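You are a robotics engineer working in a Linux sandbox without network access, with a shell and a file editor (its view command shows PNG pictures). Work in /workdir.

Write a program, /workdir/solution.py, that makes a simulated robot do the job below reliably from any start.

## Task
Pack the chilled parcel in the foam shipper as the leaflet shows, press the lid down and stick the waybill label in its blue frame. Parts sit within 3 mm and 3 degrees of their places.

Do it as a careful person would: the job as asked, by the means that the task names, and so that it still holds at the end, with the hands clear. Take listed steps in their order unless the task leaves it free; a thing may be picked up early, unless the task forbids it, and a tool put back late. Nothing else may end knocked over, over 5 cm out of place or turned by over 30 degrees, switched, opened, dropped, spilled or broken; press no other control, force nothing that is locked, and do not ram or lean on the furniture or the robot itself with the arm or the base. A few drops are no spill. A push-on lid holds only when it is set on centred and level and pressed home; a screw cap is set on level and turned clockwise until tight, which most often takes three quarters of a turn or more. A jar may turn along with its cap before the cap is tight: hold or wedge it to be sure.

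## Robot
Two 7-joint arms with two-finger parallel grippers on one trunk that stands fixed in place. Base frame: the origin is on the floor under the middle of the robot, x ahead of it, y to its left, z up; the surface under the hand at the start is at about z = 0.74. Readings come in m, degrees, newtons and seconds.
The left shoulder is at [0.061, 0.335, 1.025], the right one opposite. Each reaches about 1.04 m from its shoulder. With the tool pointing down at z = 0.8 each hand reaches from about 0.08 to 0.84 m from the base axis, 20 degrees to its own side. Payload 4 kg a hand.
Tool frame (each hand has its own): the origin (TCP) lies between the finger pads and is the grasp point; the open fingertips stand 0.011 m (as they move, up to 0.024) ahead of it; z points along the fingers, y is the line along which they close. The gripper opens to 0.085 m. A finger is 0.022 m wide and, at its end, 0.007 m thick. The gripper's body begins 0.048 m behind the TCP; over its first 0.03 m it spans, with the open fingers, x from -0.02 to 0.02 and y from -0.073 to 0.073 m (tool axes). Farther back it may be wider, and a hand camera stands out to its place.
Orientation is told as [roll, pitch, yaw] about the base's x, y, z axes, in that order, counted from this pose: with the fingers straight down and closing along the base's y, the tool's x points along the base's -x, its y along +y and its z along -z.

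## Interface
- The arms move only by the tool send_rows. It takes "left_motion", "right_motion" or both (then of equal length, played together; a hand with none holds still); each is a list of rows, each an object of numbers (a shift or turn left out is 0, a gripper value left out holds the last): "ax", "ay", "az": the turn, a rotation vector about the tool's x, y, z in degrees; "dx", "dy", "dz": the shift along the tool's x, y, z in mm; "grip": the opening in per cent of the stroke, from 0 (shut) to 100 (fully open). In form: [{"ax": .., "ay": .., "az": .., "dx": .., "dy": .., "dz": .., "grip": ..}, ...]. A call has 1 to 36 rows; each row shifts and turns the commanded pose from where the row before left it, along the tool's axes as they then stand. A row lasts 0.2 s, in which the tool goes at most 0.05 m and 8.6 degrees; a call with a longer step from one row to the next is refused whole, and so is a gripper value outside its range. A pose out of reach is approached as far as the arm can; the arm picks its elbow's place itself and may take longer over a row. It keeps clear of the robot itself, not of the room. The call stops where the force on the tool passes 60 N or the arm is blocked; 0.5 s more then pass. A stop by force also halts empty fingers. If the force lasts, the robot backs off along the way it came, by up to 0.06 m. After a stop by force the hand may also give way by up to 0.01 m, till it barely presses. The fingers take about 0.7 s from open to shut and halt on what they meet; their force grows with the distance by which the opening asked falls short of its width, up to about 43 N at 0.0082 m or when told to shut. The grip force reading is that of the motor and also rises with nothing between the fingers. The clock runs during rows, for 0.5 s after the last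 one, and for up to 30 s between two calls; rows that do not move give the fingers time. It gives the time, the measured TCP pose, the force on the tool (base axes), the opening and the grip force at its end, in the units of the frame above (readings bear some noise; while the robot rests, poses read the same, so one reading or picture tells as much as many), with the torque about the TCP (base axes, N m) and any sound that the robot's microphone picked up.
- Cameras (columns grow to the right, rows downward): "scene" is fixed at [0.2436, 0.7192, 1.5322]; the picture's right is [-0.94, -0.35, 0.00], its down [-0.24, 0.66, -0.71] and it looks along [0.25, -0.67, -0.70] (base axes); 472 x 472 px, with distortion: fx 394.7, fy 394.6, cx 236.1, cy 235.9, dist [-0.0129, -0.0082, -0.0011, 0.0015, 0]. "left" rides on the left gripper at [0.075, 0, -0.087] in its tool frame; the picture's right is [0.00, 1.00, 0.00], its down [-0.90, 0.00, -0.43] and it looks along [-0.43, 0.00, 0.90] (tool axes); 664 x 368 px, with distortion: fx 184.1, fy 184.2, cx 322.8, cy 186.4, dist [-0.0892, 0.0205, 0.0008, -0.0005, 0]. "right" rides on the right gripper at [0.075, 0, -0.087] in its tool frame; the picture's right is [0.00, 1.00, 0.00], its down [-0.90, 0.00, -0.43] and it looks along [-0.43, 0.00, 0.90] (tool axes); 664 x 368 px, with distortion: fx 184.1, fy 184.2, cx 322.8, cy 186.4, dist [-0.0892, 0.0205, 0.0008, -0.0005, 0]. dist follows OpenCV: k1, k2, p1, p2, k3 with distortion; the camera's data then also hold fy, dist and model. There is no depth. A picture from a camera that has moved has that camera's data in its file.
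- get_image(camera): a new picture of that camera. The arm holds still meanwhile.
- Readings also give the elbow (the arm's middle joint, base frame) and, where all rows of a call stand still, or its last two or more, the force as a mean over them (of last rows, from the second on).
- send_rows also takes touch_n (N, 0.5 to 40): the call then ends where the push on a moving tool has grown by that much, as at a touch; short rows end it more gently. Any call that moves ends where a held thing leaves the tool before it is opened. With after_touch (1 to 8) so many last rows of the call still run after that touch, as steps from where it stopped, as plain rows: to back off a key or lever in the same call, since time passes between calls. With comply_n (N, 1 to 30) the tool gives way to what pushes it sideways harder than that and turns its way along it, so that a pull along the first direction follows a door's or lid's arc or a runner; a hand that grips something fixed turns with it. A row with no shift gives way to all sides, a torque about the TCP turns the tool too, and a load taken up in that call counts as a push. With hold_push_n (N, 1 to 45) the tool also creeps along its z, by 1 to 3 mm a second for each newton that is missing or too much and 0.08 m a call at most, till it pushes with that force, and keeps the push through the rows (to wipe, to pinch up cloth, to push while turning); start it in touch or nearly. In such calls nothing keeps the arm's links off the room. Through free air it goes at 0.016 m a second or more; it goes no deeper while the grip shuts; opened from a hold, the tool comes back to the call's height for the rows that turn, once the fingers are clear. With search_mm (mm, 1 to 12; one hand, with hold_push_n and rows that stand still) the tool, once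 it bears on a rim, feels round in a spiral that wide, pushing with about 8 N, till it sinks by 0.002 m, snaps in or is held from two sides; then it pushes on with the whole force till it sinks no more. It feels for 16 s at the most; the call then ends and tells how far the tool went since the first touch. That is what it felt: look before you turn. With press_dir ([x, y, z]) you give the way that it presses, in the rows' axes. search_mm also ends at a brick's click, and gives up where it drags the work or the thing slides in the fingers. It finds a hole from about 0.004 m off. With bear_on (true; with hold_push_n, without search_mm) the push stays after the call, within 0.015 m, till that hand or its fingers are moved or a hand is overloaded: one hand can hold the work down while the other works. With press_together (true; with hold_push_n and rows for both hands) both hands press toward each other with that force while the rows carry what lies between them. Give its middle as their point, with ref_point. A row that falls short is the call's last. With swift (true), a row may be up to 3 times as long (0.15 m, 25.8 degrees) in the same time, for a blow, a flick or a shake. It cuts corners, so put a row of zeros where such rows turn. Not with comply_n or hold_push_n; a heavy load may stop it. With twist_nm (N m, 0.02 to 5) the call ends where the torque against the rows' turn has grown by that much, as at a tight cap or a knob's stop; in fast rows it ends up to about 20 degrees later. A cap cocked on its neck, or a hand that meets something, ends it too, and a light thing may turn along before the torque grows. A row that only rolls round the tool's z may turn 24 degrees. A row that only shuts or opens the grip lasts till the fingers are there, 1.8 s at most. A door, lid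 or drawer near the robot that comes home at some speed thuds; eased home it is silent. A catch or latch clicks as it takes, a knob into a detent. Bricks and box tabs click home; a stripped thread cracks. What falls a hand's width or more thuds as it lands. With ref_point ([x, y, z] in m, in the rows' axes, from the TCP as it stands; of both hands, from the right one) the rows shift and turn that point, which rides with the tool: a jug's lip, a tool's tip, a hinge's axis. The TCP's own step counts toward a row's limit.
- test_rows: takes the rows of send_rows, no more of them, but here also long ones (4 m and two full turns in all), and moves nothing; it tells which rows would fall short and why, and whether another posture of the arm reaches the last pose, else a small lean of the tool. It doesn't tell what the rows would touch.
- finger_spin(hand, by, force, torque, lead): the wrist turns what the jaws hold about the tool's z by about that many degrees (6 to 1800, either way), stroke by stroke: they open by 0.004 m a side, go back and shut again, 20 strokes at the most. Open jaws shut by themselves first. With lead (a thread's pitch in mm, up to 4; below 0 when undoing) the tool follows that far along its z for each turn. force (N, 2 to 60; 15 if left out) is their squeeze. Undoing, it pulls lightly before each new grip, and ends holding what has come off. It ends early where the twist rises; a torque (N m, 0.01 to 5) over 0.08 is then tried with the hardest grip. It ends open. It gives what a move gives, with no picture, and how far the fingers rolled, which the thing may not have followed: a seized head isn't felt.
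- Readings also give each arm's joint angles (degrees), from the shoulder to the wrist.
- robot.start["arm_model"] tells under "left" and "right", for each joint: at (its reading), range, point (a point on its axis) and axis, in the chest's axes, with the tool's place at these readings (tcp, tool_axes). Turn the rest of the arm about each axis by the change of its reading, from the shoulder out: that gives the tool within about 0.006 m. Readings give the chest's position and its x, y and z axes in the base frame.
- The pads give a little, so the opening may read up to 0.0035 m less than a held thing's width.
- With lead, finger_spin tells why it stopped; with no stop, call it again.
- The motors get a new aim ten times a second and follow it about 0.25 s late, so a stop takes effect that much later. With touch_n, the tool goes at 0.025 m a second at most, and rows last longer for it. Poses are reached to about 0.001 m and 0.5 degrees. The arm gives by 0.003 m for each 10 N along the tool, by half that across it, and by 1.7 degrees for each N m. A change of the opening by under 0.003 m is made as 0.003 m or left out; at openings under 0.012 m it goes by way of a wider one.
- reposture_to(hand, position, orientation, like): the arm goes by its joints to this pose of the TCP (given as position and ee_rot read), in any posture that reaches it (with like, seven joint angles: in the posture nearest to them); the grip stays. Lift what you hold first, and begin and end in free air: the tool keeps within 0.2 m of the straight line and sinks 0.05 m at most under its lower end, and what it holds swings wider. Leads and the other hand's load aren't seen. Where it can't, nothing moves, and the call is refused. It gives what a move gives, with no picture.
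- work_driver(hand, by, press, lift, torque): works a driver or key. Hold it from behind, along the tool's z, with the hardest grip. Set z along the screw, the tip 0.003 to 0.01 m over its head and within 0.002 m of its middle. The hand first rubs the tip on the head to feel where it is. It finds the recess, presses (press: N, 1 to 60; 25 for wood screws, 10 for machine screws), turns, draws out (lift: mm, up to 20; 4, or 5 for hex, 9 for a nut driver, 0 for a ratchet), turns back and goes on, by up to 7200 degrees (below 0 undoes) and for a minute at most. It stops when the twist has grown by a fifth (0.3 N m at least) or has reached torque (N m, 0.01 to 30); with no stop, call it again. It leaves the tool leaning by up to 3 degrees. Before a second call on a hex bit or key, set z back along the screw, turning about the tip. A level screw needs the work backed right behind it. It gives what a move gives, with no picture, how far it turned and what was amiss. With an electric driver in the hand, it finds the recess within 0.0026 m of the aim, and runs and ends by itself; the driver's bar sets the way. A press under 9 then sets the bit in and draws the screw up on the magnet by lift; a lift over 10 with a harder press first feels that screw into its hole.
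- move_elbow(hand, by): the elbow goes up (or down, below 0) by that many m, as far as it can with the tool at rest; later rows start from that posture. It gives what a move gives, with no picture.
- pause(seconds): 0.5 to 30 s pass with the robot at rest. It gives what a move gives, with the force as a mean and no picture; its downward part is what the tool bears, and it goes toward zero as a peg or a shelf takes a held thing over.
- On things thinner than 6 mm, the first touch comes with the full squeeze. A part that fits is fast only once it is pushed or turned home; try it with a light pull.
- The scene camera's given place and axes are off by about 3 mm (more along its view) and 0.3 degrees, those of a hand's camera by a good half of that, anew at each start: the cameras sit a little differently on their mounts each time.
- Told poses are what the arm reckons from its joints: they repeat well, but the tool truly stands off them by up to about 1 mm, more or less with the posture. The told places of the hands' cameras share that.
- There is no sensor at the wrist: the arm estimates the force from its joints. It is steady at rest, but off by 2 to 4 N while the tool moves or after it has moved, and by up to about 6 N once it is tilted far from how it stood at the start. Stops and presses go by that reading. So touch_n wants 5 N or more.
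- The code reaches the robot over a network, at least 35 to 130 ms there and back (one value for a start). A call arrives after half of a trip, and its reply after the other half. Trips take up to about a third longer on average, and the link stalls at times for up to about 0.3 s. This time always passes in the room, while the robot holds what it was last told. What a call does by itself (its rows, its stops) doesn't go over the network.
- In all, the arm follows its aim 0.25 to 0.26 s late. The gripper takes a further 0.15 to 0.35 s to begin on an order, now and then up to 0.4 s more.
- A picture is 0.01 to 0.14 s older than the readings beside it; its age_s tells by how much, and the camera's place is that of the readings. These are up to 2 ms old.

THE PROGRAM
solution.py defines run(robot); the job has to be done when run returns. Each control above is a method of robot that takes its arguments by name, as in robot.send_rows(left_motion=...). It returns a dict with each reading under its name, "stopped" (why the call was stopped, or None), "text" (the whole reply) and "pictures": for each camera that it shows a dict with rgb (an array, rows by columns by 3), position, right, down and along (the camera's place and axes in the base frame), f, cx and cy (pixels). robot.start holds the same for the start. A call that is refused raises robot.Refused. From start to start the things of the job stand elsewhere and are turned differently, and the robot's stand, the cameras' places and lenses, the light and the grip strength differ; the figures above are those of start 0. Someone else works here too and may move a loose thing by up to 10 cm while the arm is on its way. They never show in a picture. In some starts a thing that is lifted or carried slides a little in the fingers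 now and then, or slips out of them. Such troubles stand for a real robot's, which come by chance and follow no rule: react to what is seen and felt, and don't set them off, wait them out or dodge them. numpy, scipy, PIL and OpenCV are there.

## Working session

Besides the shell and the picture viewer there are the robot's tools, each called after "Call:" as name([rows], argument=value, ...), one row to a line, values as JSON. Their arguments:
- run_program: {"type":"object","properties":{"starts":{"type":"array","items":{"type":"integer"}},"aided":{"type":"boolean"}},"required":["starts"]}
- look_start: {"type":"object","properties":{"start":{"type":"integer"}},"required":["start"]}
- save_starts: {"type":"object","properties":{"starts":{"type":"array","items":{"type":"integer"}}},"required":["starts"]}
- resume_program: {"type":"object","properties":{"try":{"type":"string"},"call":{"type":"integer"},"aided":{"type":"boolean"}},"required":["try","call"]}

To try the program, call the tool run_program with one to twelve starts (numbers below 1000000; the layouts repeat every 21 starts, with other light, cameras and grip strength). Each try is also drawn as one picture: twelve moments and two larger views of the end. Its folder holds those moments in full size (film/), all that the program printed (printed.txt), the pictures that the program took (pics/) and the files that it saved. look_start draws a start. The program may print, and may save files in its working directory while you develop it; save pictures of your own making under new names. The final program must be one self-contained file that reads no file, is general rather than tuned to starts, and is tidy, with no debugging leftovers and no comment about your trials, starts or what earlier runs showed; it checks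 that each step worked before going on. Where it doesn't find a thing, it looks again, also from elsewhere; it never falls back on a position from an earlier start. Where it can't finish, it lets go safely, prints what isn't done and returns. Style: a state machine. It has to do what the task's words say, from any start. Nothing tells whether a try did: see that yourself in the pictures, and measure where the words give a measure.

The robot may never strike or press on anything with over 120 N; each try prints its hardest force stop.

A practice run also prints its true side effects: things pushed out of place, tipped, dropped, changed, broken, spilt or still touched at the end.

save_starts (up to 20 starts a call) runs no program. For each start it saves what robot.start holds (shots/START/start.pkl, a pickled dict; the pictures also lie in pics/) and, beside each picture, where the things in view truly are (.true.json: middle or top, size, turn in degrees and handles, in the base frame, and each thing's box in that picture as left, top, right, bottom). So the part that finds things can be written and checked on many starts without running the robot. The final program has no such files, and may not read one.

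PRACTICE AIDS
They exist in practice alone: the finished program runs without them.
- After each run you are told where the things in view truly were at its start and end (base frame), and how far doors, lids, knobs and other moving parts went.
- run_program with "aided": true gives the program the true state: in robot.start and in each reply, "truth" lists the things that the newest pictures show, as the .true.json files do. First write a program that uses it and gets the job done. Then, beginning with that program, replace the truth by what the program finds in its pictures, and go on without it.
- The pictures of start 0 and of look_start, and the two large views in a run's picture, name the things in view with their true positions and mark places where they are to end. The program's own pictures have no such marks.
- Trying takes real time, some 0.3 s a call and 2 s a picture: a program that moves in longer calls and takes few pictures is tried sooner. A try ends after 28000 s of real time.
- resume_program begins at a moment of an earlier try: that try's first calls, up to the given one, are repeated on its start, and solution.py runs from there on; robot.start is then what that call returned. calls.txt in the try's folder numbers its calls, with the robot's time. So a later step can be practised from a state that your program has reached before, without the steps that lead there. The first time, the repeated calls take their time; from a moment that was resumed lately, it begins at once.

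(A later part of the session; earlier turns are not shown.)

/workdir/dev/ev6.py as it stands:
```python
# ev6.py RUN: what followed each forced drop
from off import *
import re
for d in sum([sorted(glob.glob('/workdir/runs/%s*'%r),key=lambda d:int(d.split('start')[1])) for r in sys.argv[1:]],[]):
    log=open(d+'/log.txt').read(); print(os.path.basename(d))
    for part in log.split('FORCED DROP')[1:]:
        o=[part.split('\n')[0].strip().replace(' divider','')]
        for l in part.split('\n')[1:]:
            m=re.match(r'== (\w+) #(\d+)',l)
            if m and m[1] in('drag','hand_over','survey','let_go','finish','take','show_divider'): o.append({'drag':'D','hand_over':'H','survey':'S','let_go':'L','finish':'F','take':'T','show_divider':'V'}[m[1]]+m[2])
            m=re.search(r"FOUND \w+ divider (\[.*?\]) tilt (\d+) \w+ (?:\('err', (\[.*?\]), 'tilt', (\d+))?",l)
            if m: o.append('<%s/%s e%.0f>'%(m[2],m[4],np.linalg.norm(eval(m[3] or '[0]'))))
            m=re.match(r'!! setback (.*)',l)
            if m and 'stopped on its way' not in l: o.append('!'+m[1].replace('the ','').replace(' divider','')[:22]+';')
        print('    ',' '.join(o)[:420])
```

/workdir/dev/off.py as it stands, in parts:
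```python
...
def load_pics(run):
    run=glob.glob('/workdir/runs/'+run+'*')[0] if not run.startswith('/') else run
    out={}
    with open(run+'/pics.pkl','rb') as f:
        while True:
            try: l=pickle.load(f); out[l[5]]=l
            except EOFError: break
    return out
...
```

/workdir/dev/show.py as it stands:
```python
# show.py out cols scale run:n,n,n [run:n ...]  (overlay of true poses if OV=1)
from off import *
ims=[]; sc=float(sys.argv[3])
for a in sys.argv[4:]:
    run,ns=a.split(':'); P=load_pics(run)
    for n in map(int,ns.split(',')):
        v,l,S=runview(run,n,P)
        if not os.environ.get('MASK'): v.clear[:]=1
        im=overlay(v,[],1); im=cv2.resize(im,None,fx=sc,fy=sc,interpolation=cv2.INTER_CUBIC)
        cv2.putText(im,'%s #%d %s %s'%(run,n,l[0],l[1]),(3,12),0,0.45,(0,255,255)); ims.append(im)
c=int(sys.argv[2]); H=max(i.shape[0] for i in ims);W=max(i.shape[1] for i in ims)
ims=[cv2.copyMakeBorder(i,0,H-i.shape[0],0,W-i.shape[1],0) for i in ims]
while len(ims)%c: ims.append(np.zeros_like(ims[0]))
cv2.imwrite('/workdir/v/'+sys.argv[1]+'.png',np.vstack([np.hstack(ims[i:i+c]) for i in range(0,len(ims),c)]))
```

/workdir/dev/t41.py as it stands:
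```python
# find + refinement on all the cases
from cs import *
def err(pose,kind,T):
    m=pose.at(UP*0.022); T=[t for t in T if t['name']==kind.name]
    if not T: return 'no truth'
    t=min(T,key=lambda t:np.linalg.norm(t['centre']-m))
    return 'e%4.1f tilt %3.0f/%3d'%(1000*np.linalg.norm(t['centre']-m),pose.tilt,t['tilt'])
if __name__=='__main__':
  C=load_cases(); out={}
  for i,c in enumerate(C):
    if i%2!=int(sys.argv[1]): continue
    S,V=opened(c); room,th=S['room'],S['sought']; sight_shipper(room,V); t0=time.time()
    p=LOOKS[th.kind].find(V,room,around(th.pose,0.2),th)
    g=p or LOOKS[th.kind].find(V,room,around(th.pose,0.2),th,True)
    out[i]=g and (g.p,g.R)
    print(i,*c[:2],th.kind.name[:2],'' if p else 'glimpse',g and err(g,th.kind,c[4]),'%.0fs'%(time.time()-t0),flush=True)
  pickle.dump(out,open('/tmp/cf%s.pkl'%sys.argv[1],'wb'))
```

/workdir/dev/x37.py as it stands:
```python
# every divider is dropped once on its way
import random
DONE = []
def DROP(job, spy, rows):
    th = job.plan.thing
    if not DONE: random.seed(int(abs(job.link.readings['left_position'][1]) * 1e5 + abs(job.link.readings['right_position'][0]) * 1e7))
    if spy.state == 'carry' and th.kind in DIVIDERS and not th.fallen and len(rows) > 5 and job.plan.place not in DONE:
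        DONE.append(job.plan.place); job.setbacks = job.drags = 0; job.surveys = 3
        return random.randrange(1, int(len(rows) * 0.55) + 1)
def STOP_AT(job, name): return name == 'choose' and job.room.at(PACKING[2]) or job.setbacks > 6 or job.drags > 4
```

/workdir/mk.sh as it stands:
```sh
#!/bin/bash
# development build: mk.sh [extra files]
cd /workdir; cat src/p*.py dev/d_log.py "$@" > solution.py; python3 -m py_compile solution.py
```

```bash
cd /workdir/dev; sed -i "s#run=glob.glob('/workdir/runs/'+run+'\*')\[0\]#run=sorted(glob.glob('/workdir/runs/'+run+'*'))[0]#" off.py; python3 show.py a 2 1.4 075_start1:60,66 075_start10:69,96 2>&1 | tail -3; grep -n 'pic ' ../runs/075_start10/log.txt | sed -n 13,30p | cut -c1-30 | tr '\n' ' '; (python3 cs.py 075 | cut -c1-900; python3 t41.py 0 > /tmp/a0 & python3 t41.py 1 >/tmp/a1; wait; cat /tmp/a0 /tmp/a1 | sort -n)
```

```text
    P=P or load_pics(run); l=P[n]; S=load_snap(run,n)
                             ~^^^
KeyError: 96
46:  #46 pic right | true-beli 64:  #58 pic right 66:  #61 pic right 69:  #65 pic right 73:  #69 pic right 75:  #72 pic right 77:  #75 pic right 103:  #94 pic right 105:  #97 pic right 107:  #100 pic right 110:  #103 pic right 112:  #106 pic right 114:  #109 pic right 128:  #117 pic right 130:  #120 pic right 132:  #123 pic right 135:  #126 pic right 137:  #129 pic right 48 [('75/1', 51), ('75/1', 105), ('75/1', 161), ('75/1', 186), ('75/1', 215), ('75/1', 242), ('75/1', 268), ('75/1', 296), ('75/5', 54), ('75/5', 118), ('75/5', 186), ('75/5', 212), ('75/7', 53), ('75/7', 107), ('75/7', 158), ('75/7', 234), ('75/8', 53), ('75/8', 107), ('75/8', 164), ('75/9', 53), ('75/9', 108), ('75/9', 150), ('75/9', 199), ('75/9', 227), ('75/9', 252), ('75/10', 55), ('75/10', 89), ('75/11', 54), ('75/11', 108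), ('75/11', 140), ('75/11', 221), ('75/11', 275), ('75/11', 306), ('75/11', 333), ('75/11', 360), ('75/14', 53), ('75/14', 76), ('75/14', 141), ('75/14', 207), ('75/14', 316), ('75/17', 52), ('75/17', 122), ('75/17', 179), ('75/17', 202), ('75/17', 231), ('75/18', 53), ('75/18', 107), ('75/18', 217)]
0 75/1 51 lo  e 2.6 tilt  90/ 88 3s
1 75/1 105 lo  e 2.6 tilt  90/ 88 3s
2 75/1 161 lo  e 2.6 tilt  90/ 88 3s
3 75/1 186 lo  e 0.6 tilt  90/ 90 3s
4 75/1 215 lo  e 0.6 tilt  90/ 90 3s
5 75/1 242 lo  e 0.8 tilt  90/ 90 3s
6 75/1 268 lo  e 0.7 tilt  90/ 90 3s
7 75/1 296 lo  e 0.8 tilt  90/ 90 2s
8 75/5 54 lo  e 1.5 tilt  74/ 73 3s
9 75/5 118 sh  e 0.5 tilt  73/ 74 2s
10 75/5 186 sh  e 1.3 tilt  90/ 90 3s
11 75/5 212 sh  e 1.4 tilt  90/ 90 3s
12 75/7 53 lo  e 2.6 tilt  50/ 48 3s
13 75/7 107 sh  e 0.8 tilt   0/  0 3s
14 75/7 158 sh  e 1.4 tilt  91/ 90 3s
15 75/7 234 sh glimpse None 5s
16 75/8 53 lo  e 5.7 tilt   0/ 10 3s
17 75/8 107 sh  e 1.0 tilt  55/ 56 3s
18 75/8 164 sh  e 0.9 tilt  90/ 90 3s
19 75/9 53 lo  e 5.2 tilt   0/ 10 3s
20 75/9 108 sh  e 0.6 tilt  90/ 90 3s
21 75/9 150 sh  e 0.7 tilt  90/ 90 3s
22 75/9 199 sh  e 0.7 tilt  90/ 90 3s
23 75/9 227 sh  e 0.9 tilt  90/ 90 3s
24 75/9 252 sh  e 0.6 tilt  90/ 90 3s
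25 75/10 55 lo  e 1.3 tilt 180/137 3s
26 75/10 89 lo  e 0.5 tilt 109/111 3s
27 75/11 54 lo  e 5.1 tilt   0/  0 3s
28 75/11 108 sh  e 1.0 tilt  94/ 92 3s
29 75/11 140 sh  e 0.4 tilt  91/ 92 3s
30 75/11 221 sh  e 1.2 tilt  79/ 80 3s
31 75/11 275 sh  e 1.0 tilt  70/ 72 3s
32 75/11 306 sh  e 0.7 tilt  67/ 67 3s
33 75/11 333 sh  e 0.7 tilt  63/ 63 3s
34 75/11 360 sh  e 1.0 tilt  58/ 58 3s
35 75/14 53 lo  e 1.8 tilt  90/ 90 3s
36 75/14 76 lo  e 1.1 tilt  90/ 90 3s
37 75/14 141 lo  e 1.2 tilt  90/ 90 3s
38 75/14 207 sh  e 1.4 tilt  90/ 90 3s
39 75/14 316 sh  e 1.1 tilt  90/ 90 3s
40 75/17 52 lo  e 3.9 tilt 128/132 3s
41 75/17 122 sh  e 5.4 tilt   0/ 10 3s
42 75/17 179 sh  e 0.5 tilt  64/ 65 3s
43 75/17 202 sh  e 3.5 tilt  90/ 90 3s
44 75/17 231 sh  e 3.5 tilt  90/ 90 3s
45 75/18 53 lo  e 2.7 tilt   1/  5 3s
46 75/18 107 sh  e 0.7 tilt   8/  8 3s
47 75/18 217 sh  e 4.2 tilt   2/  5 3s
```

```bash
cd /workdir/dev; python3 show.py a 2 1.4 075_start1:60,66 075_start10:69,97 075_start7:236,246 2>&1 | tail -3;  grep -n 'pic ' ../runs/075_start7/log.txt | sed -n 50,60p | cut -c1-30 | tr '\n' ' '; python3 t43.py 0,3,5,14,18,20,21,22 > /tmp/b0 & python3 t43.py 35,36,37,38,39,43,25 >/tmp/b1; wait; cat /tmp/b0 /tmp/b1
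```

```text
    P=P or load_pics(run); l=P[n]; S=load_snap(run,n)
                             ~^^^
KeyError: 236
278:  #226 pic right 280:  #229 pic right 295:  #238 pic right 297:  #241 pic right 299:  #244 pic right 302:  #247 pic right 304:  #250 pic right 306:  #253 pic right 311:  #258 pic left 313:  #261 pic left 315:  #264 pic left 0 75/1 lo tilt 90 r w44 o61 tip[66, 0, 22] lean0 zt0 cost35 H 6s
3 75/1 lo tilt 90 l w44 o61 tip[78, 2, 22] lean0 zt20 cost16 H 6s
5 75/1 lo tilt 90 l w44 o61 tip[-78, 5, 22] lean0 zt40 cost28 H 6s
14 75/7 sh tilt 91 r w44 o61 tip[-47, -2, 22] lean0 zt20 cost14 H 7s
18 75/8 sh tilt 90 r w44 o61 tip[-47, -5, 22] lean0 zt40 cost30 H 6s
20 75/9 sh tilt 90 push[14.0, 109.0] z0 l w44 o61 tip[32, 2, 22] lean0 zt0 cost18 H 20s
21 75/9 sh tilt 90 l w44 o61 tip[-32, -2, 22] lean0 zt0 cost17 H 6s
22 75/9 sh tilt 90 l w44 o61 tip[-32, -2, 22] lean0 zt0 cost19 H 6s
35 75/14 lo tilt 90 drag[43.0, 25.0] z3 r w44 o61 tip[66, -2, 22] lean0 zt0 cost15 H 20s
36 75/14 lo tilt 90 r w44 o61 tip[66, -2, 22] lean0 zt0 cost18 H 6s
37 75/14 lo tilt 90 r w44 o61 tip[-66, -2, 22] lean0 ztnan cost15 H 6s
38 75/14 sh tilt 90 r w44 o61 tip[-32, 2, 22] lean0 zt0 cost14 H 6s
39 75/14 sh tilt 90 r w44 o61 tip[-32, 2, 22] lean0 ztnan cost14 H 7s
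43 75/17 sh tilt 90 r w44 o61 tip[-47, 2, 22] lean0 ztnan cost18 H 6s
25 75/10 lo tilt 180 l w3 o28 tip[-50, 0, 25] lean13 zt24 cost28 H 11s/workdir/dev/t43.py:14: RuntimeWarning: invalid value encountered in arccos
  return '%s w%.0f o%.0f tip%s lean%.0f zt%.0f cost%.0f%s'%(plan.arm.hand[0],g.width*1e3,g.opening*1e3,(tip*1e3).round().astype(int).tolist(),g.tipped.tilt,np.degrees(np.arccos(-tool.R[2,2])),plan.cost,' H' if plan.sequel else '')
```

```bash
cd /workdir/dev; python3 show.py a 2 1.4 075_start1:60,66 075_start10:69,97 075_start7:226,241 2>&1 | tail -3
```

```text
(no output)
```

View /workdir/v/a.png

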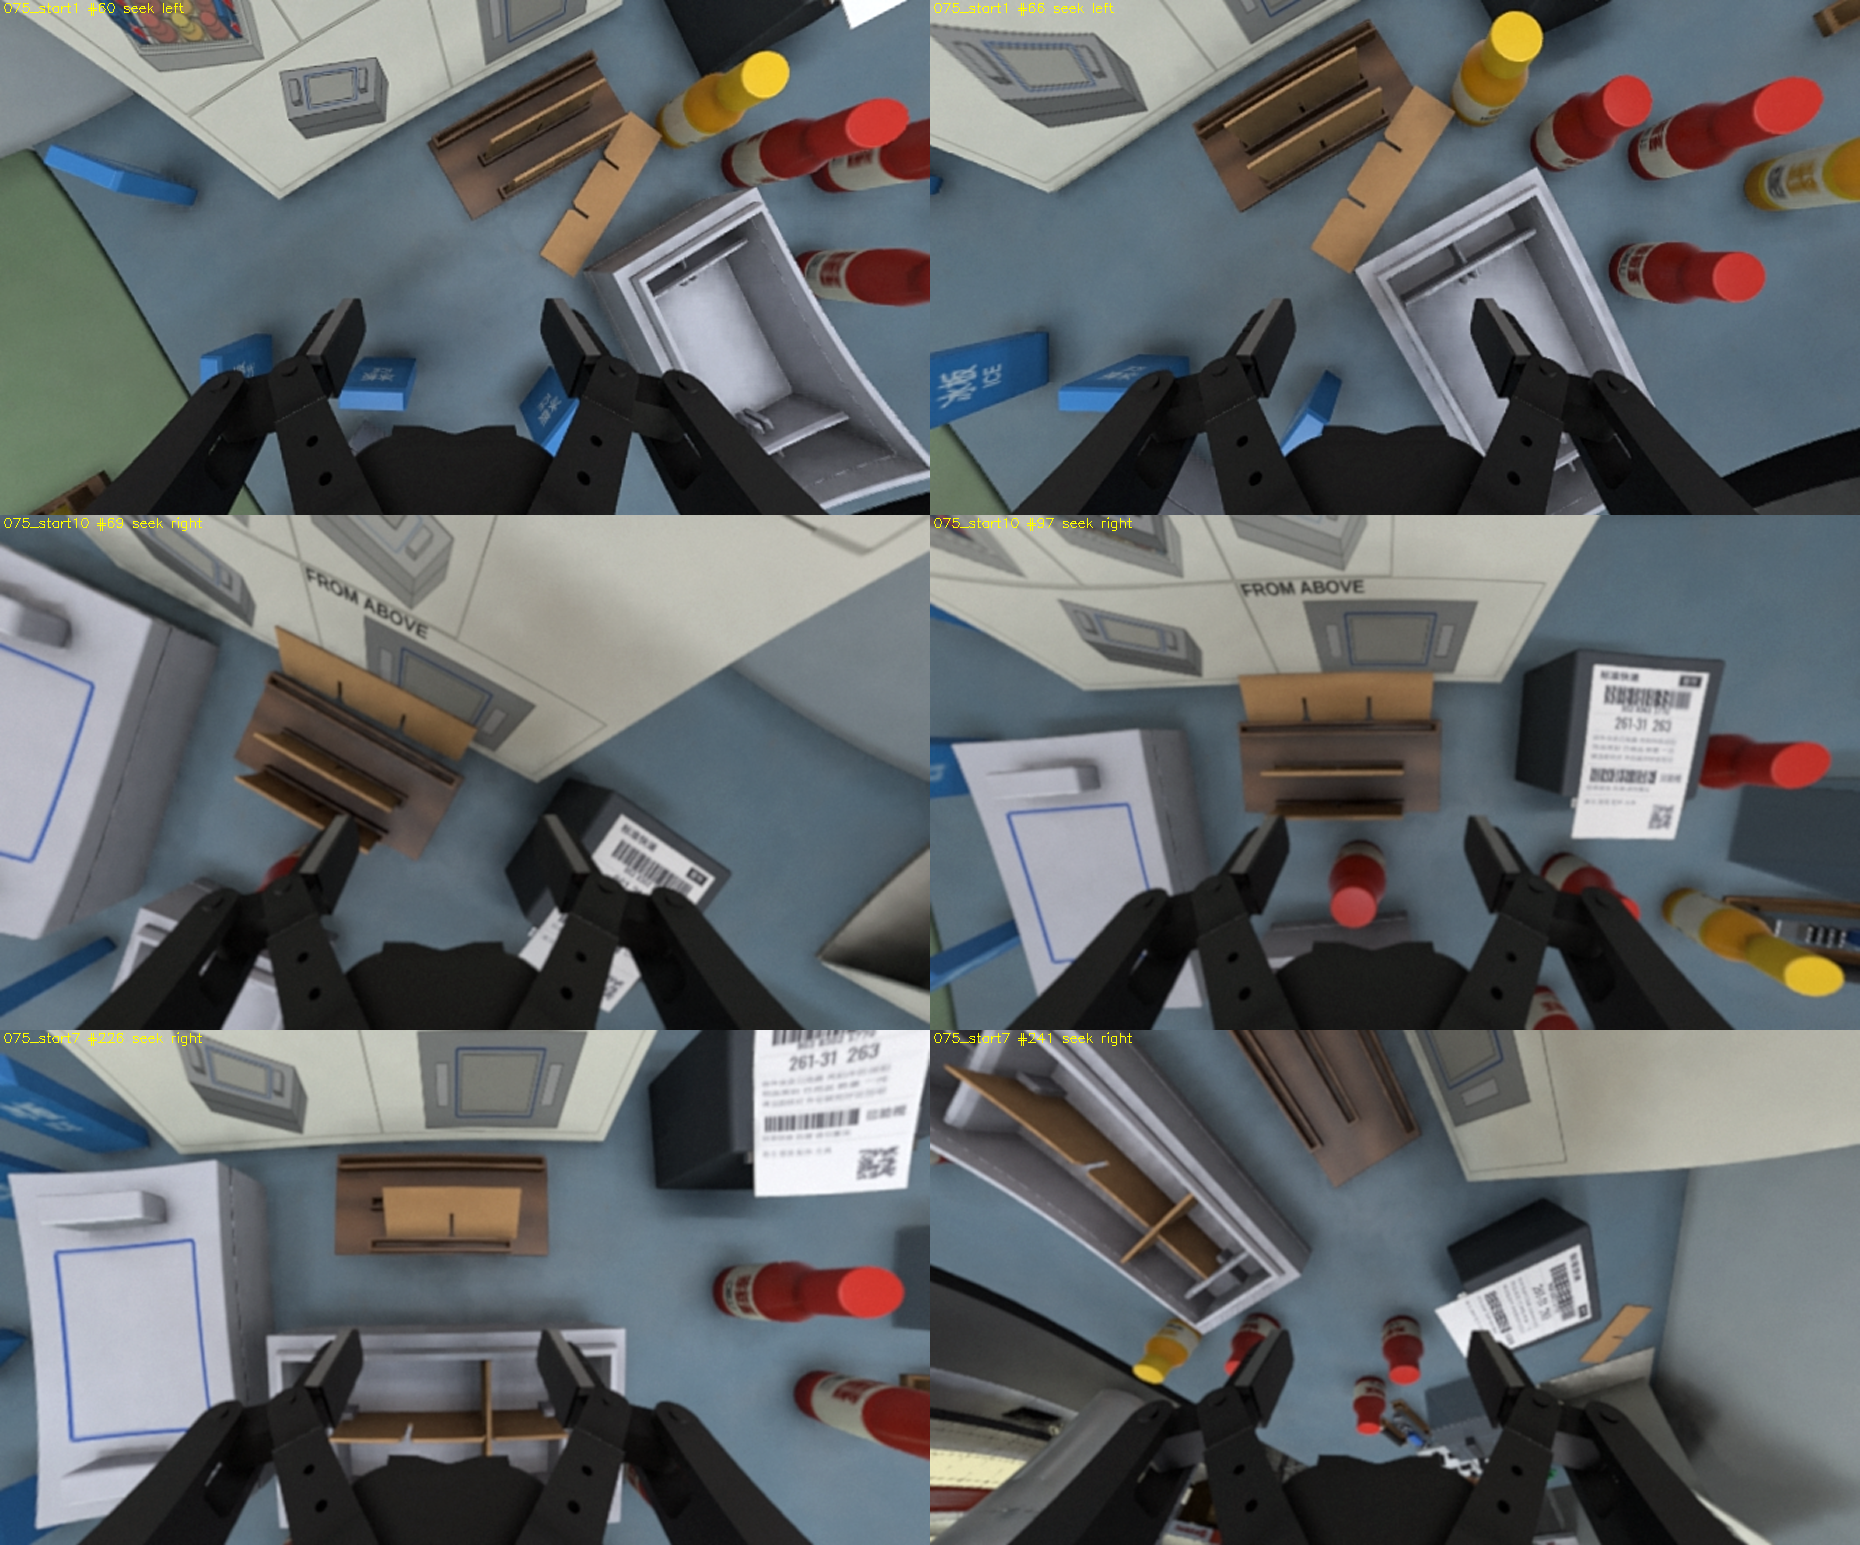

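```bash
cd /workdir; ./mk.sh dev/x37.py
```

```text
(no output)
```

Call:
run_program(starts=[7,9,14,22,24,27,33,37], aided=true)

```text
start 7: the program ran to its end; ended at 555 s after 341 calls; force stops 0; side effects: none; picture: runs/076_start7/film.png
truly, at the start (base frame, m): foam shipper middle [0.536, -0.128, 0.771], turned -89.0 degrees; long divider middle [0.763, -0.12, 0.767], turned -90.0 degrees; short divider middle [0.725, -0.12, 0.767], turned -90.0 degrees; short divider middle [0.687, -0.12, 0.767], turned -90.0 degrees; chilli sauce bottle middle [0.388, 0.008, 0.779], turned 46.0 degrees; honey bottle middle [0.343, -0.44, 0.779], turned -149.0 degrees; chilli sauce bottle middle [0.482, -0.319, 0.779], turned -102.0 degrees; chilli sauce bottle middle [0.647, -0.418, 0.779], turned -79.0 degrees; honey bottle middle [0.367, -0.267, 0.779], turned 52.0 degrees; chilli sauce bottle middle [0.542, -0.509, 0.779], turned -150.0 degrees; ice brick middle [0.797, 0.209, 0.774], turned -171.0 degrees; ice brick middle [0.439, 0.265, 0.774], turned -72.0 degrees; ice brick middle [0.735, 0.259, 0.774], turned -137.0 degrees; ice brick middle [0.58, 0.32, 0.774], turned 55.0 degrees; foam lid middle [0.606, 0.12, 0.777], turned 5.0 degrees; waybill label middle [0.781, -0.389, 0.815], turned -88.0 degrees
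truly, at the end (base frame, m): foam shipper middle [0.537, -0.127, 0.771], turned -89.0 degrees; long divider middle [0.537, -0.128, 0.777], turned 91.0 degrees; short divider middle [0.536, -0.098, 0.777], turned 1.0 degrees; short divider middle [0.538, -0.158, 0.777], turned -179.0 degrees; chilli sauce bottle middle [0.388, 0.008, 0.779], turned 46.0 degrees; honey bottle middle [0.343, -0.44, 0.779], turned -149.0 degrees; chilli sauce bottle middle [0.482, -0.319, 0.779], turned -102.0 degrees; chilli sauce bottle middle [0.647, -0.418, 0.779], turned -79.0 degrees; honey bottle middle [0.367, -0.267, 0.779], turned 52.0 degrees; chilli sauce bottle middle [0.542, -0.509, 0.779], turned -150.0 degrees; ice brick middle [0.797, 0.209, 0.774], turned -171.0 degrees; ice brick middle [0.439, 0.265, 0.774], turned -72.0 degrees; ice brick middle [0.735, 0.259, 0.774], turned -137.0 degrees; ice brick middle [0.58, 0.32, 0.774], turned 55.0 degrees; foam lid middle [0.606, 0.12, 0.777], turned 5.0 degrees; waybill label middle [0.781, -0.389, 0.815], turned -88.0 degrees

start 9: the program ran to its end; ended at 375 s after 246 calls; force stops 0; side effects: none; picture: runs/076_start9/film.png
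truly, at the start (base frame, m): foam shipper middle [0.397, -0.002, 0.771], turned 4.0 degrees; long divider middle [0.763, -0.02, 0.767], turned -90.0 degrees; short divider middle [0.725, -0.02, 0.767], turned -90.0 degrees; short divider middle [0.687, -0.02, 0.767], turned -90.0 degrees; chilli sauce bottle middle [0.34, -0.158, 0.779], turned 86.0 degrees; honey bottle middle [0.607, -0.15, 0.779], turned -146.0 degrees; chilli sauce bottle middle [0.609, -0.4, 0.779], turned -125.0 degrees; chilli sauce bottle middle [0.46, -0.381, 0.779], turned -177.0 degrees; honey bottle middle [0.512, -0.234, 0.779], turned 153.0 degrees; chilli sauce bottle middle [0.459, -0.143, 0.779], turned -68.0 degrees; ice brick middle [0.385, 0.226, 0.774], turned 61.0 degrees; ice brick middle [0.713, 0.382, 0.774], turned -1.0 degrees; ice brick middle [0.646, 0.362, 0.774], turned -121.0 degrees; ice brick middle [0.848, 0.337, 0.774], turned -26.0 degrees; foam lid middle [0.603, 0.227, 0.777], turned -8.0 degrees; waybill label middle [0.731, -0.292, 0.815], turned -89.0 degrees
truly, at the end (base frame, m): foam shipper middle [0.398, 0.0, 0.771], turned 4.0 degrees; long divider middle [0.398, -0.001, 0.777], turned 4.0 degrees; short divider middle [0.428, 0.001, 0.777], turned -86.0 degrees; short divider middle [0.368, -0.003, 0.777], turned -86.0 degrees; chilli sauce bottle middle [0.34, -0.158, 0.779], turned 86.0 degrees; honey bottle middle [0.607, -0.15, 0.779], turned -146.0 degrees; chilli sauce bottle middle [0.609, -0.4, 0.779], turned -125.0 degrees; chilli sauce bottle middle [0.46, -0.381, 0.779], turned -177.0 degrees; honey bottle middle [0.512, -0.234, 0.779], turned 153.0 degrees; chilli sauce bottle middle [0.459, -0.143, 0.779], turned -68.0 degrees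; ice brick middle [0.385, 0.226, 0.774], turned 61.0 degrees; ice brick middle [0.713, 0.382, 0.774], turned -1.0 degrees; ice brick middle [0.646, 0.362, 0.774], turned -121.0 degrees; ice brick middle [0.848, 0.337, 0.774], turned -26.0 degrees; foam lid middle [0.603, 0.227, 0.777], turned -8.0 degrees; waybill label middle [0.731, -0.292, 0.815], turned -89.0 degrees

start 14: the program ran to its end; ended at 668 s after 422 calls; force stops 0; side effects: none; picture: runs/076_start14/film.png
truly, at the start (base frame, m): foam shipper middle [0.505, -0.103, 0.771], turned -91.0 degrees; long divider middle [0.813, -0.12, 0.767], turned -90.0 degrees; short divider middle [0.775, -0.12, 0.767], turned -90.0 degrees; short divider middle [0.737, -0.12, 0.767], turned -90.0 degrees; chilli sauce bottle middle [0.398, -0.418, 0.779], turned -79.0 degrees; honey bottle middle [0.625, -0.316, 0.779], turned -178.0 degrees; chilli sauce bottle middle [0.674, -0.22, 0.779], turned 89.0 degrees; chilli sauce bottle middle [0.831, -0.525, 0.779], turned -141.0 degrees; honey bottle middle [0.654, -0.414, 0.779], turned -18.0 degrees; chilli sauce bottle middle [0.416, -0.31, 0.779], turned 7.0 degrees; ice brick middle [0.526, 0.354, 0.774], turned -40.0 degrees; ice brick middle [0.742, 0.287, 0.774], turned -109.0 degrees; ice brick middle [0.491, 0.219, 0.774], turned -132.0 degrees; ice brick middle [0.614, 0.292, 0.774], turned 164.0 degrees; foam lid middle [0.688, 0.155, 0.777], turned 1.0 degrees; waybill label middle [0.768, -0.39, 0.815], turned -90.0 degrees
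truly, at the end (base frame, m): foam shipper middle [0.505, -0.104, 0.771], turned -91.0 degrees; long divider middle [0.505, -0.104, 0.777], turned 89.0 degrees; short divider middle [0.505, -0.074, 0.777], turned 179.0 degrees; short divider middle [0.504, -0.135, 0.777], turned -1.0 degrees; chilli sauce bottle middle [0.398, -0.418, 0.779], turned -79.0 degrees; honey bottle middle [0.54, -0.327, 0.779], turned 178.0 degrees; chilli sauce bottle middle [0.674, -0.22, 0.779], turned 89.0 degrees; chilli sauce bottle middle [0.831, -0.525, 0.779], turned -141.0 degrees; honey bottle middle [0.654, -0.414, 0.779], turned -18.0 degrees; chilli sauce bottle middle [0.416, -0.31, 0.779], turned 7.0 degrees; ice brick middle [0.526, 0.354, 0.774], turned -40.0 degrees; ice brick middle [0.742, 0.287, 0.774], turned -109.0 degrees; ice brick middle [0.491, 0.219, 0.774], turned -132.0 degrees; ice brick middle [0.614, 0.292, 0.774], turned 164.0 degrees; foam lid middle [0.688, 0.155, 0.777], turned 1.0 degrees; waybill label middle [0.768, -0.39, 0.815], turned -90.0 degrees

start 22: the program ran to its end; ended at 126 s after 110 calls; force stops 0; side effects: cold long is still touched; picture: runs/076_start22/film.png
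truly, at the start (base frame, m): foam shipper middle [0.441, -0.019, 0.771], turned 179.0 degrees; long divider middle [0.763, 0.03, 0.767], turned -90.0 degrees; short divider middle [0.725, 0.03, 0.767], turned -90.0 degrees; short divider middle [0.687, 0.03, 0.767], turned -90.0 degrees; chilli sauce bottle middle [0.439, -0.174, 0.779], turned -140.0 degrees; honey bottle middle [0.658, -0.117, 0.779], turned -2.0 degrees; chilli sauce bottle middle [0.584, -0.163, 0.779], turned -13.0 degrees; chilli sauce bottle middle [0.767, -0.371, 0.779], turned -164.0 degrees; honey bottle middle [0.44, -0.34, 0.779], turned -113.0 degrees; chilli sauce bottle middle [0.528, -0.249, 0.779], turned -150.0 degrees; ice brick middle [0.665, 0.395, 0.774], turned -122.0 degrees; ice brick middle [0.877, 0.392, 0.774], turned -53.0 degrees; ice brick middle [0.593, 0.279, 0.774], turned -31.0 degrees; ice brick middle [0.49, 0.157, 0.774], turned -156.0 degrees; foam lid middle [0.399, 0.346, 0.777], turned 25.0 degrees; waybill label middle [0.716, -0.232, 0.815], turned -94.0 degrees
truly, at the end (base frame, m): foam shipper middle [0.441, -0.019, 0.771], turned 179.0 degrees; long divider middle [0.655, 0.002, 0.914], turned -79.0 degrees; short divider middle [0.725, 0.03, 0.767], turned -90.0 degrees; short divider middle [0.69, 0.03, 0.767], turned -90.0 degrees; chilli sauce bottle middle [0.439, -0.174, 0.779], turned -140.0 degrees; honey bottle middle [0.658, -0.117, 0.779], turned -2.0 degrees; chilli sauce bottle middle [0.584, -0.163, 0.779], turned -13.0 degrees; honey bottle middle [0.44, -0.34, 0.779], turned -113.0 degrees; chilli sauce bottle middle [0.528, -0.249, 0.779], turned -150.0 degrees; ice brick middle [0.665, 0.395, 0.774], turned -122.0 degrees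; ice brick middle [0.877, 0.392, 0.774], turned -53.0 degrees; ice brick middle [0.593, 0.279, 0.774], turned -31.0 degrees; ice brick middle [0.49, 0.157, 0.774], turned -156.0 degrees; foam lid middle [0.399, 0.346, 0.777], turned 25.0 degrees; waybill label middle [0.716, -0.232, 0.815], turned -94.0 degrees; leaflet middle [0.897, 0.081, 0.873], turned -90.0 degrees

start 24: the program ran to its end; ended at 154 s after 127 calls; force stops 0; side effects: cold long is still touched; picture: runs/076_start24/film.png
truly, at the start (base frame, m): foam shipper middle [0.484, 0.077, 0.771], turned 4.0 degrees; long divider middle [0.763, 0.03, 0.767], turned -90.0 degrees; short divider middle [0.725, 0.03, 0.767], turned -90.0 degrees; short divider middle [0.687, 0.03, 0.767], turned -90.0 degrees; chilli sauce bottle middle [0.618, -0.098, 0.779], turned -72.0 degrees; honey bottle middle [0.698, -0.354, 0.779], turned -131.0 degrees; chilli sauce bottle middle [0.566, -0.194, 0.779], turned -36.0 degrees; chilli sauce bottle middle [0.453, -0.356, 0.779], turned 163.0 degrees; honey bottle middle [0.716, -0.128, 0.779], turned 111.0 degrees; chilli sauce bottle middle [0.425, -0.178, 0.779], turned 45.0 degrees; ice brick middle [0.335, 0.349, 0.774], turned 142.0 degrees; ice brick middle [0.623, 0.437, 0.774], turned -33.0 degrees; ice brick middle [0.378, 0.236, 0.774], turned 121.0 degrees; ice brick middle [0.857, 0.391, 0.774], turned -126.0 degrees; foam lid middle [0.588, 0.27, 0.777], turned -2.0 degrees; waybill label middle [0.718, -0.24, 0.815], turned -90.0 degrees
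truly, at the end (base frame, m): foam shipper middle [0.484, 0.077, 0.771], turned 4.0 degrees; long divider middle [0.619, -0.001, 0.929], turned 15.0 degrees; short divider middle [0.725, 0.03, 0.767], turned -90.0 degrees; short divider middle [0.687, 0.03, 0.767], turned -90.0 degrees; chilli sauce bottle middle [0.618, -0.098, 0.779], turned -72.0 degrees; honey bottle middle [0.698, -0.354, 0.779], turned -131.0 degrees; chilli sauce bottle middle [0.566, -0.194, 0.779], turned -36.0 degrees; chilli sauce bottle middle [0.453, -0.356, 0.779], turned 163.0 degrees; honey bottle middle [0.716, -0.128, 0.779], turned 111.0 degrees; chilli sauce bottle middle [0.425, -0.178, 0.779], turned 45.0 degrees; ice brick middle [0.335, 0.349, 0.774], turned 142.0 degrees; ice brick middle [0.623, 0.437, 0.774], turned -33.0 degrees; ice brick middle [0.378, 0.236, 0.774], turned 121.0 degrees; ice brick middle [0.857, 0.391, 0.774], turned -126.0 degrees; foam lid middle [0.588, 0.27, 0.777], turned -2.0 degrees; waybill label middle [0.718, -0.24, 0.815], turned -90.0 degrees

start 27: the program ran to its end; ended at 322 s after 213 calls; force stops 0; side effects: none; picture: runs/076_start27/film.png
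truly, at the start (base frame, m): foam shipper middle [0.619, -0.153, 0.771], turned -87.0 degrees; long divider middle [0.813, -0.12, 0.767], turned -90.0 degrees; short divider middle [0.775, -0.12, 0.767], turned -90.0 degrees; short divider middle [0.737, -0.12, 0.767], turned -90.0 degrees; chilli sauce bottle middle [0.399, -0.287, 0.779], turned 169.0 degrees; honey bottle middle [0.464, -0.171, 0.779], turned -19.0 degrees; chilli sauce bottle middle [0.658, -0.412, 0.779], turned 99.0 degrees; chilli sauce bottle middle [0.543, -0.43, 0.779], turned -73.0 degrees; honey bottle middle [0.828, -0.491, 0.779], turned -152.0 degrees; chilli sauce bottle middle [0.361, -0.427, 0.779], turned -17.0 degrees; ice brick middle [0.866, 0.241, 0.774], turned -117.0 degrees; ice brick middle [0.67, 0.292, 0.774], turned -37.0 degrees; ice brick middle [0.742, 0.261, 0.774], turned -73.0 degrees; ice brick middle [0.472, 0.24, 0.774], turned 10.0 degrees; foam lid middle [0.675, 0.131, 0.777], turned 0.0 degrees; waybill label middle [0.778, -0.365, 0.815], turned -84.0 degrees
truly, at the end (base frame, m): foam shipper middle [0.62, -0.153, 0.771], turned -88.0 degrees; long divider middle [0.621, -0.154, 0.777], turned -88.0 degrees; short divider middle [0.619, -0.123, 0.777], turned -178.0 degrees; short divider middle [0.622, -0.184, 0.777], turned -178.0 degrees; chilli sauce bottle middle [0.399, -0.287, 0.779], turned 169.0 degrees; honey bottle middle [0.464, -0.171, 0.779], turned -19.0 degrees; chilli sauce bottle middle [0.658, -0.412, 0.779], turned 99.0 degrees; chilli sauce bottle middle [0.543, -0.43, 0.779], turned -73.0 degrees; honey bottle middle [0.828, -0.491, 0.779], turned -152.0 degrees; chilli sauce bottle middle [0.361, -0.427, 0.779], turned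 -17.0 degrees; ice brick middle [0.866, 0.241, 0.774], turned -117.0 degrees; ice brick middle [0.67, 0.292, 0.774], turned -37.0 degrees; ice brick middle [0.742, 0.261, 0.774], turned -73.0 degrees; ice brick middle [0.472, 0.24, 0.774], turned 10.0 degrees; foam lid middle [0.675, 0.131, 0.777], turned 0.0 degrees; waybill label middle [0.778, -0.365, 0.815], turned -84.0 degrees

start 33: the program ran to its end; ended at 539 s after 311 calls; force stops 0; side effects: none; picture: runs/076_start33/film.png
truly, at the start (base frame, m): foam shipper middle [0.504, 0.023, 0.771], turned -13.0 degrees; long divider middle [0.763, 0.03, 0.767], turned -90.0 degrees; short divider middle [0.725, 0.03, 0.767], turned -90.0 degrees; short divider middle [0.687, 0.03, 0.767], turned -90.0 degrees; chilli sauce bottle middle [0.487, -0.173, 0.779], turned 53.0 degrees; honey bottle middle [0.639, -0.15, 0.779], turned -58.0 degrees; chilli sauce bottle middle [0.615, -0.244, 0.779], turned -16.0 degrees; chilli sauce bottle middle [0.56, -0.375, 0.779], turned -68.0 degrees; honey bottle middle [0.361, -0.192, 0.779], turned -28.0 degrees; chilli sauce bottle middle [0.53, -0.288, 0.779], turned 61.0 degrees; ice brick middle [0.444, 0.28, 0.774], turned -101.0 degrees; ice brick middle [0.617, 0.421, 0.774], turned 168.0 degrees; ice brick middle [0.318, 0.375, 0.774], turned 149.0 degrees; ice brick middle [0.472, 0.212, 0.774], turned 53.0 degrees; foam lid middle [0.791, 0.478, 0.777], turned 81.0 degrees; waybill label middle [0.785, -0.251, 0.815], turned -105.0 degrees
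truly, at the end (base frame, m): foam shipper middle [0.5, 0.025, 0.771], turned -13.0 degrees; long divider middle [0.5, 0.025, 0.777], turned 168.0 degrees; short divider middle [0.47, 0.031, 0.777], turned 78.0 degrees; short divider middle [0.53, 0.019, 0.777], turned -102.0 degrees; chilli sauce bottle middle [0.487, -0.173, 0.779], turned 53.0 degrees; honey bottle middle [0.639, -0.15, 0.779], turned -58.0 degrees; chilli sauce bottle middle [0.615, -0.244, 0.779], turned -16.0 degrees; honey bottle middle [0.361, -0.192, 0.779], turned -28.0 degrees; chilli sauce bottle middle [0.53, -0.288, 0.779], turned 61.0 degrees; ice brick middle [0.444, 0.28, 0.774], turned -101.0 degrees; ice brick middle [0.617, 0.421, 0.774], turned 168.0 degrees; ice brick middle [0.318, 0.375, 0.774], turned 149.0 degrees; ice brick middle [0.472, 0.212, 0.774], turned 53.0 degrees; foam lid middle [0.791, 0.478, 0.777], turned 81.0 degrees; waybill label middle [0.785, -0.251, 0.815], turned -105.0 degrees; shelf divider middle [0.59, 0.642, 0.768], turned -90.0 degrees

start 37: the program ran to its end; ended at 316 s after 199 calls; force stops 0; side effects: none; picture: runs/076_start37/film.png
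truly, at the start (base frame, m): foam shipper middle [0.578, -0.131, 0.771], turned -91.0 degrees; long divider middle [0.763, -0.12, 0.767], turned -90.0 degrees; short divider middle [0.725, -0.12, 0.767], turned -90.0 degrees; short divider middle [0.687, -0.12, 0.767], turned -90.0 degrees; chilli sauce bottle middle [0.402, -0.106, 0.779], turned -34.0 degrees; honey bottle middle [0.396, -0.235, 0.779], turned 81.0 degrees; chilli sauce bottle middle [0.601, -0.393, 0.779], turned 74.0 degrees; chilli sauce bottle middle [0.493, -0.413, 0.779], turned 28.0 degrees; honey bottle middle [0.401, -0.422, 0.779], turned 109.0 degrees; chilli sauce bottle middle [0.445, -0.327, 0.779], turned -91.0 degrees; ice brick middle [0.531, 0.281, 0.774], turned 69.0 degrees; ice brick middle [0.727, 0.296, 0.774], turned -129.0 degrees; ice brick middle [0.445, 0.291, 0.774], turned -108.0 degrees; ice brick middle [0.418, 0.036, 0.774], turned 68.0 degrees; foam lid middle [0.621, 0.142, 0.777], turned 7.0 degrees; waybill label middle [0.729, -0.404, 0.815], turned -93.0 degrees
truly, at the end (base frame, m): foam shipper middle [0.578, -0.13, 0.771], turned -91.0 degrees; long divider middle [0.579, -0.131, 0.777], turned 89.0 degrees; short divider middle [0.58, -0.1, 0.777], turned 179.0 degrees; short divider middle [0.578, -0.161, 0.777], turned 179.0 degrees; chilli sauce bottle middle [0.402, -0.106, 0.779], turned -34.0 degrees; honey bottle middle [0.396, -0.235, 0.779], turned 81.0 degrees; chilli sauce bottle middle [0.601, -0.393, 0.779], turned 74.0 degrees; chilli sauce bottle middle [0.493, -0.413, 0.779], turned 28.0 degrees; honey bottle middle [0.401, -0.422, 0.779], turned 109.0 degrees; chilli sauce bottle middle [0.445, -0.327, 0.779], turned -91.0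 degrees; ice brick middle [0.531, 0.281, 0.774], turned 69.0 degrees; ice brick middle [0.727, 0.296, 0.774], turned -129.0 degrees; ice brick middle [0.445, 0.291, 0.774], turned -108.0 degrees; ice brick middle [0.418, 0.036, 0.774], turned 68.0 degrees; foam lid middle [0.621, 0.142, 0.777], turned 7.0 degrees; waybill label middle [0.729, -0.404, 0.815], turned -93.0 degrees
```

```bash
cd /workdir/dev; python3 ev6.py 076
```

```text
076_start7
     long row 3 <50/48 e3> T73 V77 L90 T97
     short row 6 <77/78 e1> T127 !fingers met something; <78/78 e1> T159 H163 V175 L187 T194
     short row 4 <66/65 e1> T223 !fingers missed short; <65/65 e1> T252 !fingers missed short; <65/66 e1> T282 !fingers missed short; <90/90 e1> T310 H314 V325 L337
076_start9
     long row 5 <1/10 e4> T73 V77 !long doesn't go in; V94 !long doesn't go in; !long doesn't go in; !long doesn't go in; V124 L136 T143
     short row 1 <2/0 e1> T171 V175 L188 T196
     short row 2 <5/10 e2> T224 V228 L242
076_start14
     long row 6 <90/90 e2> D71 <90/90 e1> T96 H100 V111 L125 T135
     short row 5 <90/90 e1> T164 !fingers missed short; <90/90 e1> T190 !fingers missed short; <90/90 e1> T217 H221 V232 L244 T255
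     short row 7 <90/90 e1> T283 !fingers missed short; <90/90 e1> T309 !fingers missed short; <90/90 e1> T335 !fingers missed short; <90/90 e1> T361 !fingers missed short; <90/90 e1> T388 H392 V404 L418
076_start22
     long row 5 <112/112 e1> T72 H76 !reposture_to was refus; H81 !reposture_to was refus; H86 !reposture_to was refus; H91 !reposture_to was refus; H96 !reposture_to was refus; H101 !reposture_to was refus;
076_start24
     long row 1 <16/6 e4> T72 V76 !left arm can't reach t; V90 !left arm can't reach t; !left arm can't reach t; !left arm can't reach t; V112 !left arm can't reach t; !left arm can't reach t;
076_start27
     long row 1 <76/75 e1> T74 H78 V89 L102 T112
     short row 2 <0/0 e6> T141 V145 L157 T164
     short row 8 <58/58 e1> T192 V196 L209
076_start33
     long row 2 <75/74 e1> T73 H77 V88 L100 T109
     short row 3 <90/90 e2> T140 !fingers met something; <91/93 e1> T164 !fingers met something; <92/93 e1> T189 !fingers met something; <95/95 e1> T213 H217 V229 L241 T250
     short row 6 <89/90 e1> T278 H282 V293 L307
076_start37
     long row 4 <25/24 e2> T74 V78 L91 T98
     short row 3 <2/5 e1> T126 V130 L143 T150
     short row 4 <3/0 e0> T179 V183 L195
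```

```bash
cd /workdir; grep -A16 '^== hand_over #76' runs/076_start22/log.txt | cut -c1-260; grep -A30 '^== show_divider #76' runs/076_start24/log.txt | grep -v 'fit\[' | cut -c1-250; grep -A4 '^== take #\(164\|190\|217\|283\|309\|335\|361\|388\)' runs/076_start14/log.txt | sed 's/ q \[[^]]*\]//' | grep 'n1[01] \|n9 \|n1 .*w 0.0[04 ]' | cut -c1-110; grep 'approach' runs/076_start14/log.txt | cut -c1-100
```

```text
== hand_over #76 t107.0 
  #77 test left hand would fall short: row 9, 10, 11, 12, 13 (row 9: joint 6 at its end (1 is at the shoulder); short by 0.014 m and 11.0 degrees; another posture of the arm reaches the last pose)
  #78 test left hand would fall short: row 22, 23 (row 22: joint 7 at its end (1 is at the shoulder); short by 0.009 m and 4.0 degrees; another posture of the arm reaches the last pose)
  #79 t109.0 send_ l n6 [0.6351, 0.0926, 0.932] F [0.0, -0.2, -1.1] w 0.0437 32.1 q [6, 38, 0, 90, -53, 47, -67] 
!! setback reposture_to was refused: it found no way there; nothing moved
== recover #79 t109.0 
  #80 t110.1 send_ l n2 [0.635, 0.0925, 0.9317] F [-0.2, -0.1, -1.2] w 0.0437 32.2 q [6, 38, 0, 90, -53, 47, -67] 
  #81 t111.1 send_ r n2 [0.4199, -0.4501, 1.0204] F [-0.3, -1.8, 1.0] w 0.0853 0.0 q [-41, 14, -28, 98, 7, 70, 12] 
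== retry #81 t111.1 
== carry #81 t111.1 
== hand_over #81 t111.1 
  #82 test left hand would fall short: row 6, 7, 8, 9, 10, 11, 12 (row 6: joint 6 at its end (1 is at the shoulder); short by 0.008 m and 4.0 degrees; another posture of the arm reaches the last pose)
  #83 test left hand would fall short: row 18, 19 (row 18: joint 7 at its end (1 is at the shoulder); short by 0.008 m and 5.0 degrees; another posture of the arm reaches the last pose)
  #84 t112.4 send_ l n2 [0.635, 0.0925, 0.9317] F [-0.2, -0.2, -1.1] w 0.0437 32.8 q [5, 38, 0, 90, -53, 47, -67] 
!! setback reposture_to was refused: it found no way there; nothing moved
== recover #84 t112.4 
  #85 t113.5 send_ l n2 [0.635, 0.0925, 0.9317] F [-0.2, -0.2, -1.2] w 0.0437 32.8 q [6, 38, 0, 90, -53, 47, -67] 
== show_divider #76 t94.7 
  #78 t102.6 send_ l n36 [0.5623, -0.0103, 0.9327] F [1.2, 0.3, 1.0] w 0.0029 16.4 q [40, 42, -7, 71, 27, 65, 93] 
  #79 t103.7 send_ l n3 [0.551, -0.017, 0.9345] F [1.4, 1.8, 0.5] w 0.0029 16.4 q [37, 37, -11, 79, 30, 56, 103] 
  #80 t104.7 send_ l n2 [0.5479, -0.0198, 0.9309] F [2.4, 1.5, 1.9] w 0.0029 16.6 q [38, 38, -10, 78, 29, 58, 105] 
  #82 t109.7 send_ r n22 [0.6646, -0.1631, 0.9306] F [1.0, 0.0, -1.1] w 0.0852 0.1 q [-22, 76, -58, 42, -3, 88, 100] 
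  #83 pic right | true-believed tool [7.0, -0.4, 12.5] yaw -0.1 tilt 12 | shipper [-0.2, -0.2] -0.0
== carry #83 t109.7 
  #85 t114.8 send_ r n22 [0.4207, -0.4494, 1.0201] F [0.4, 0.8, -0.7] w 0.0852 0.1 q [-38, 13, -24, 98, 6, 70, 13] 
  #86 test left hand would fall short: row 17, 19 (row 17: joint 6 at its end (1 is at the shoulder); short by 0.006 m and 7.0 degrees; another posture of the arm reaches the last pose)
  #87 test left hand would fall short: row 13, 14, 15, 16, 17, 18, 19, 20, 21, 22, 23, 24, 25, 26 (row 13: joint 7 at its end (1 is at the shoulder); short by 0.003 m and 7.0 degrees; another posture of the arm reaches the last pose)
  #88 t116.1 send_ l n3 [0.5473, -0.0196, 0.98] F [0.7, 1.6, 0.6] w 0.0029 16.5 q [38, 36, -12, 73, 27, 65, 108] 
!! setback the left arm can't reach there
== recover #88 t116.1 
  #89 t117.0 send_ l n2 [0.5473, -0.0195, 0.98] F [0.8, 1.6, 0.8] w 0.0029 16.2 q [38, 36, -12, 73, 27, 65, 108] 
  #90 t118.0 send_ r n2 [0.4204, -0.4496, 1.0198] F [0.3, 0.7, -0.7] w 0.0852 0.1 q [-38, 13, -24, 98, 6, 70, 13] 
== retry #90 t118.0 
== show_divider #90 t118.0 
  #92 t119.2 send_ l n3 [0.544, -0.0209, 0.9314] F [0.2, 1.5, 0.6] w 0.0029 16.8 q [48, 36, -4, 87, 42, 51, 90] 
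  #94 t124.3 send_ r n22 [0.6644, -0.1635, 0.9302] F [-0.4, 0.3, -0.9] w 0.0852 0.0 q [-22, 76, -57, 42, -4, 87, 100] 
  #95 pic right | true-believed tool [-0.3, -0.4, -2.2] yaw 0.1 tilt 0 | shipper [-0.2, -0.2] -0.0
== carry #95 t124.3 
  #97 t129.4 send_ r n22 [0.4205, -0.4499, 1.0196] F [0.5, 0.6, 0.3] w 0.0852 0.1 q [-38, 13, -23, 98, 5, 70, 13] 
  #98 test left hand would fall short: row 14, 16, 17, 18, 19, 21 (row 14: joint 6 at its end (1 is at the shoulder); short by 0.008 m and 8.0 degrees; another posture of the arm reaches the last pose)
  #166 t254.6 send_ r n11 [0.669, -0.0853, 0.762] F [0.0, -0.3, 1.3] w 0.0613 0.1 
  #167 t256.8 send_ r n1 [0.6699, -0.0839, 0.7661] F [-2.3, -0.8, 5.6] w 0.0 25.8 
  #192 t294.3 send_ r n10 [0.6676, -0.1019, 0.763] F [-0.8, -0.5, 0.9] w 0.0608 0.1 
  #193 t295.9 send_ r n1 [0.6676, -0.0997, 0.7664] F [-2.5, -0.6, 5.3] w 0.0 26.1 
  #219 t333.7 send_ r n11 [0.6556, -0.1285, 0.7604] F [-2.1, -1.4, 1.6] w 0.0613 0.0 
  #220 t335.4 send_ r n1 [0.6562, -0.1288, 0.7616] F [-1.5, -1.9, 4.1] w 0.044 36.0 
  #285 t446.8 send_ r n11 [0.6574, -0.1212, 0.762] F [-1.6, -1.5, 0.8] w 0.0613 0.1 
  #286 t449.2 send_ r n1 [0.657, -0.1195, 0.7661] F [-2.5, -1.5, 7.0] w 0.0 25.8 
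  #311 t487.7 send_ r n10 [0.6774, -0.0787, 0.7625] F [-1.1, -1.4, 1.8] w 0.0613 0.0 
  #312 t489.7 send_ r n1 [0.6783, -0.0775, 0.7664] F [-2.3, -1.3, 4.8] w 0.0 26.2 
  #337 t529.8 send_ r n11 [0.6667, -0.107, 0.763] F [-0.5, -2.5, 1.0] w 0.0613 0.0 
  #338 t532.2 send_ r n1 [0.6677, -0.1059, 0.7662] F [-0.2, -1.4, 5.7] w 0.0 25.9 
  #363 t571.1 send_ r n11 [0.6534, -0.1361, 0.7628] F [-1.2, -0.6, 1.9] w 0.0613 0.0 
  #364 t573.1 send_ r n1 [0.6539, -0.1352, 0.7661] F [-2.2, -0.7, 4.9] w 0.0 26.4 
  #390 t611.8 send_ r n10 [0.6863, -0.0837, 0.7618] F [-1.6, -0.8, 0.4] w 0.0613 0.0 
  #391 t613.7 send_ r n1 [0.6863, -0.0837, 0.7621] F [-1.6, -0.9, 0.5] w 0.044 35.1 
== approach #40 t47.4 long divider right pitch 12 lean 8 depth 30 cost 4
== approach #94 t129.9 long divider right pitch 0 lean 0 depth 40 cost 26
== approach #129 t202.1 short divider right pitch 0 lean 3 depth 30 cost 1
== approach #162 t238.9 short divider right pitch 0 lean 0 depth 40 cost 14
== approach #188 t277.9 short divider right pitch 0 lean 0 depth 40 cost 13
== approach #215 t318.3 short divider right pitch 0 lean 0 depth 40 cost 14
== approach #248 t392.0 short divider right pitch 0 lean 8 depth 30 cost 3
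== approach #281 t430.5 short divider right pitch 0 lean 0 depth 40 cost 14
== approach #307 t471.0 short divider right pitch 0 lean 0 depth 40 cost 14
== approach #333 t513.7 short divider right pitch 0 lean 0 depth 40 cost 13
== approach #359 t554.7 short divider right pitch 0 lean 0 depth 40 cost 15
== approach #386 t596.0 short divider right pitch 0 lean 0 depth 40 cost 19
```

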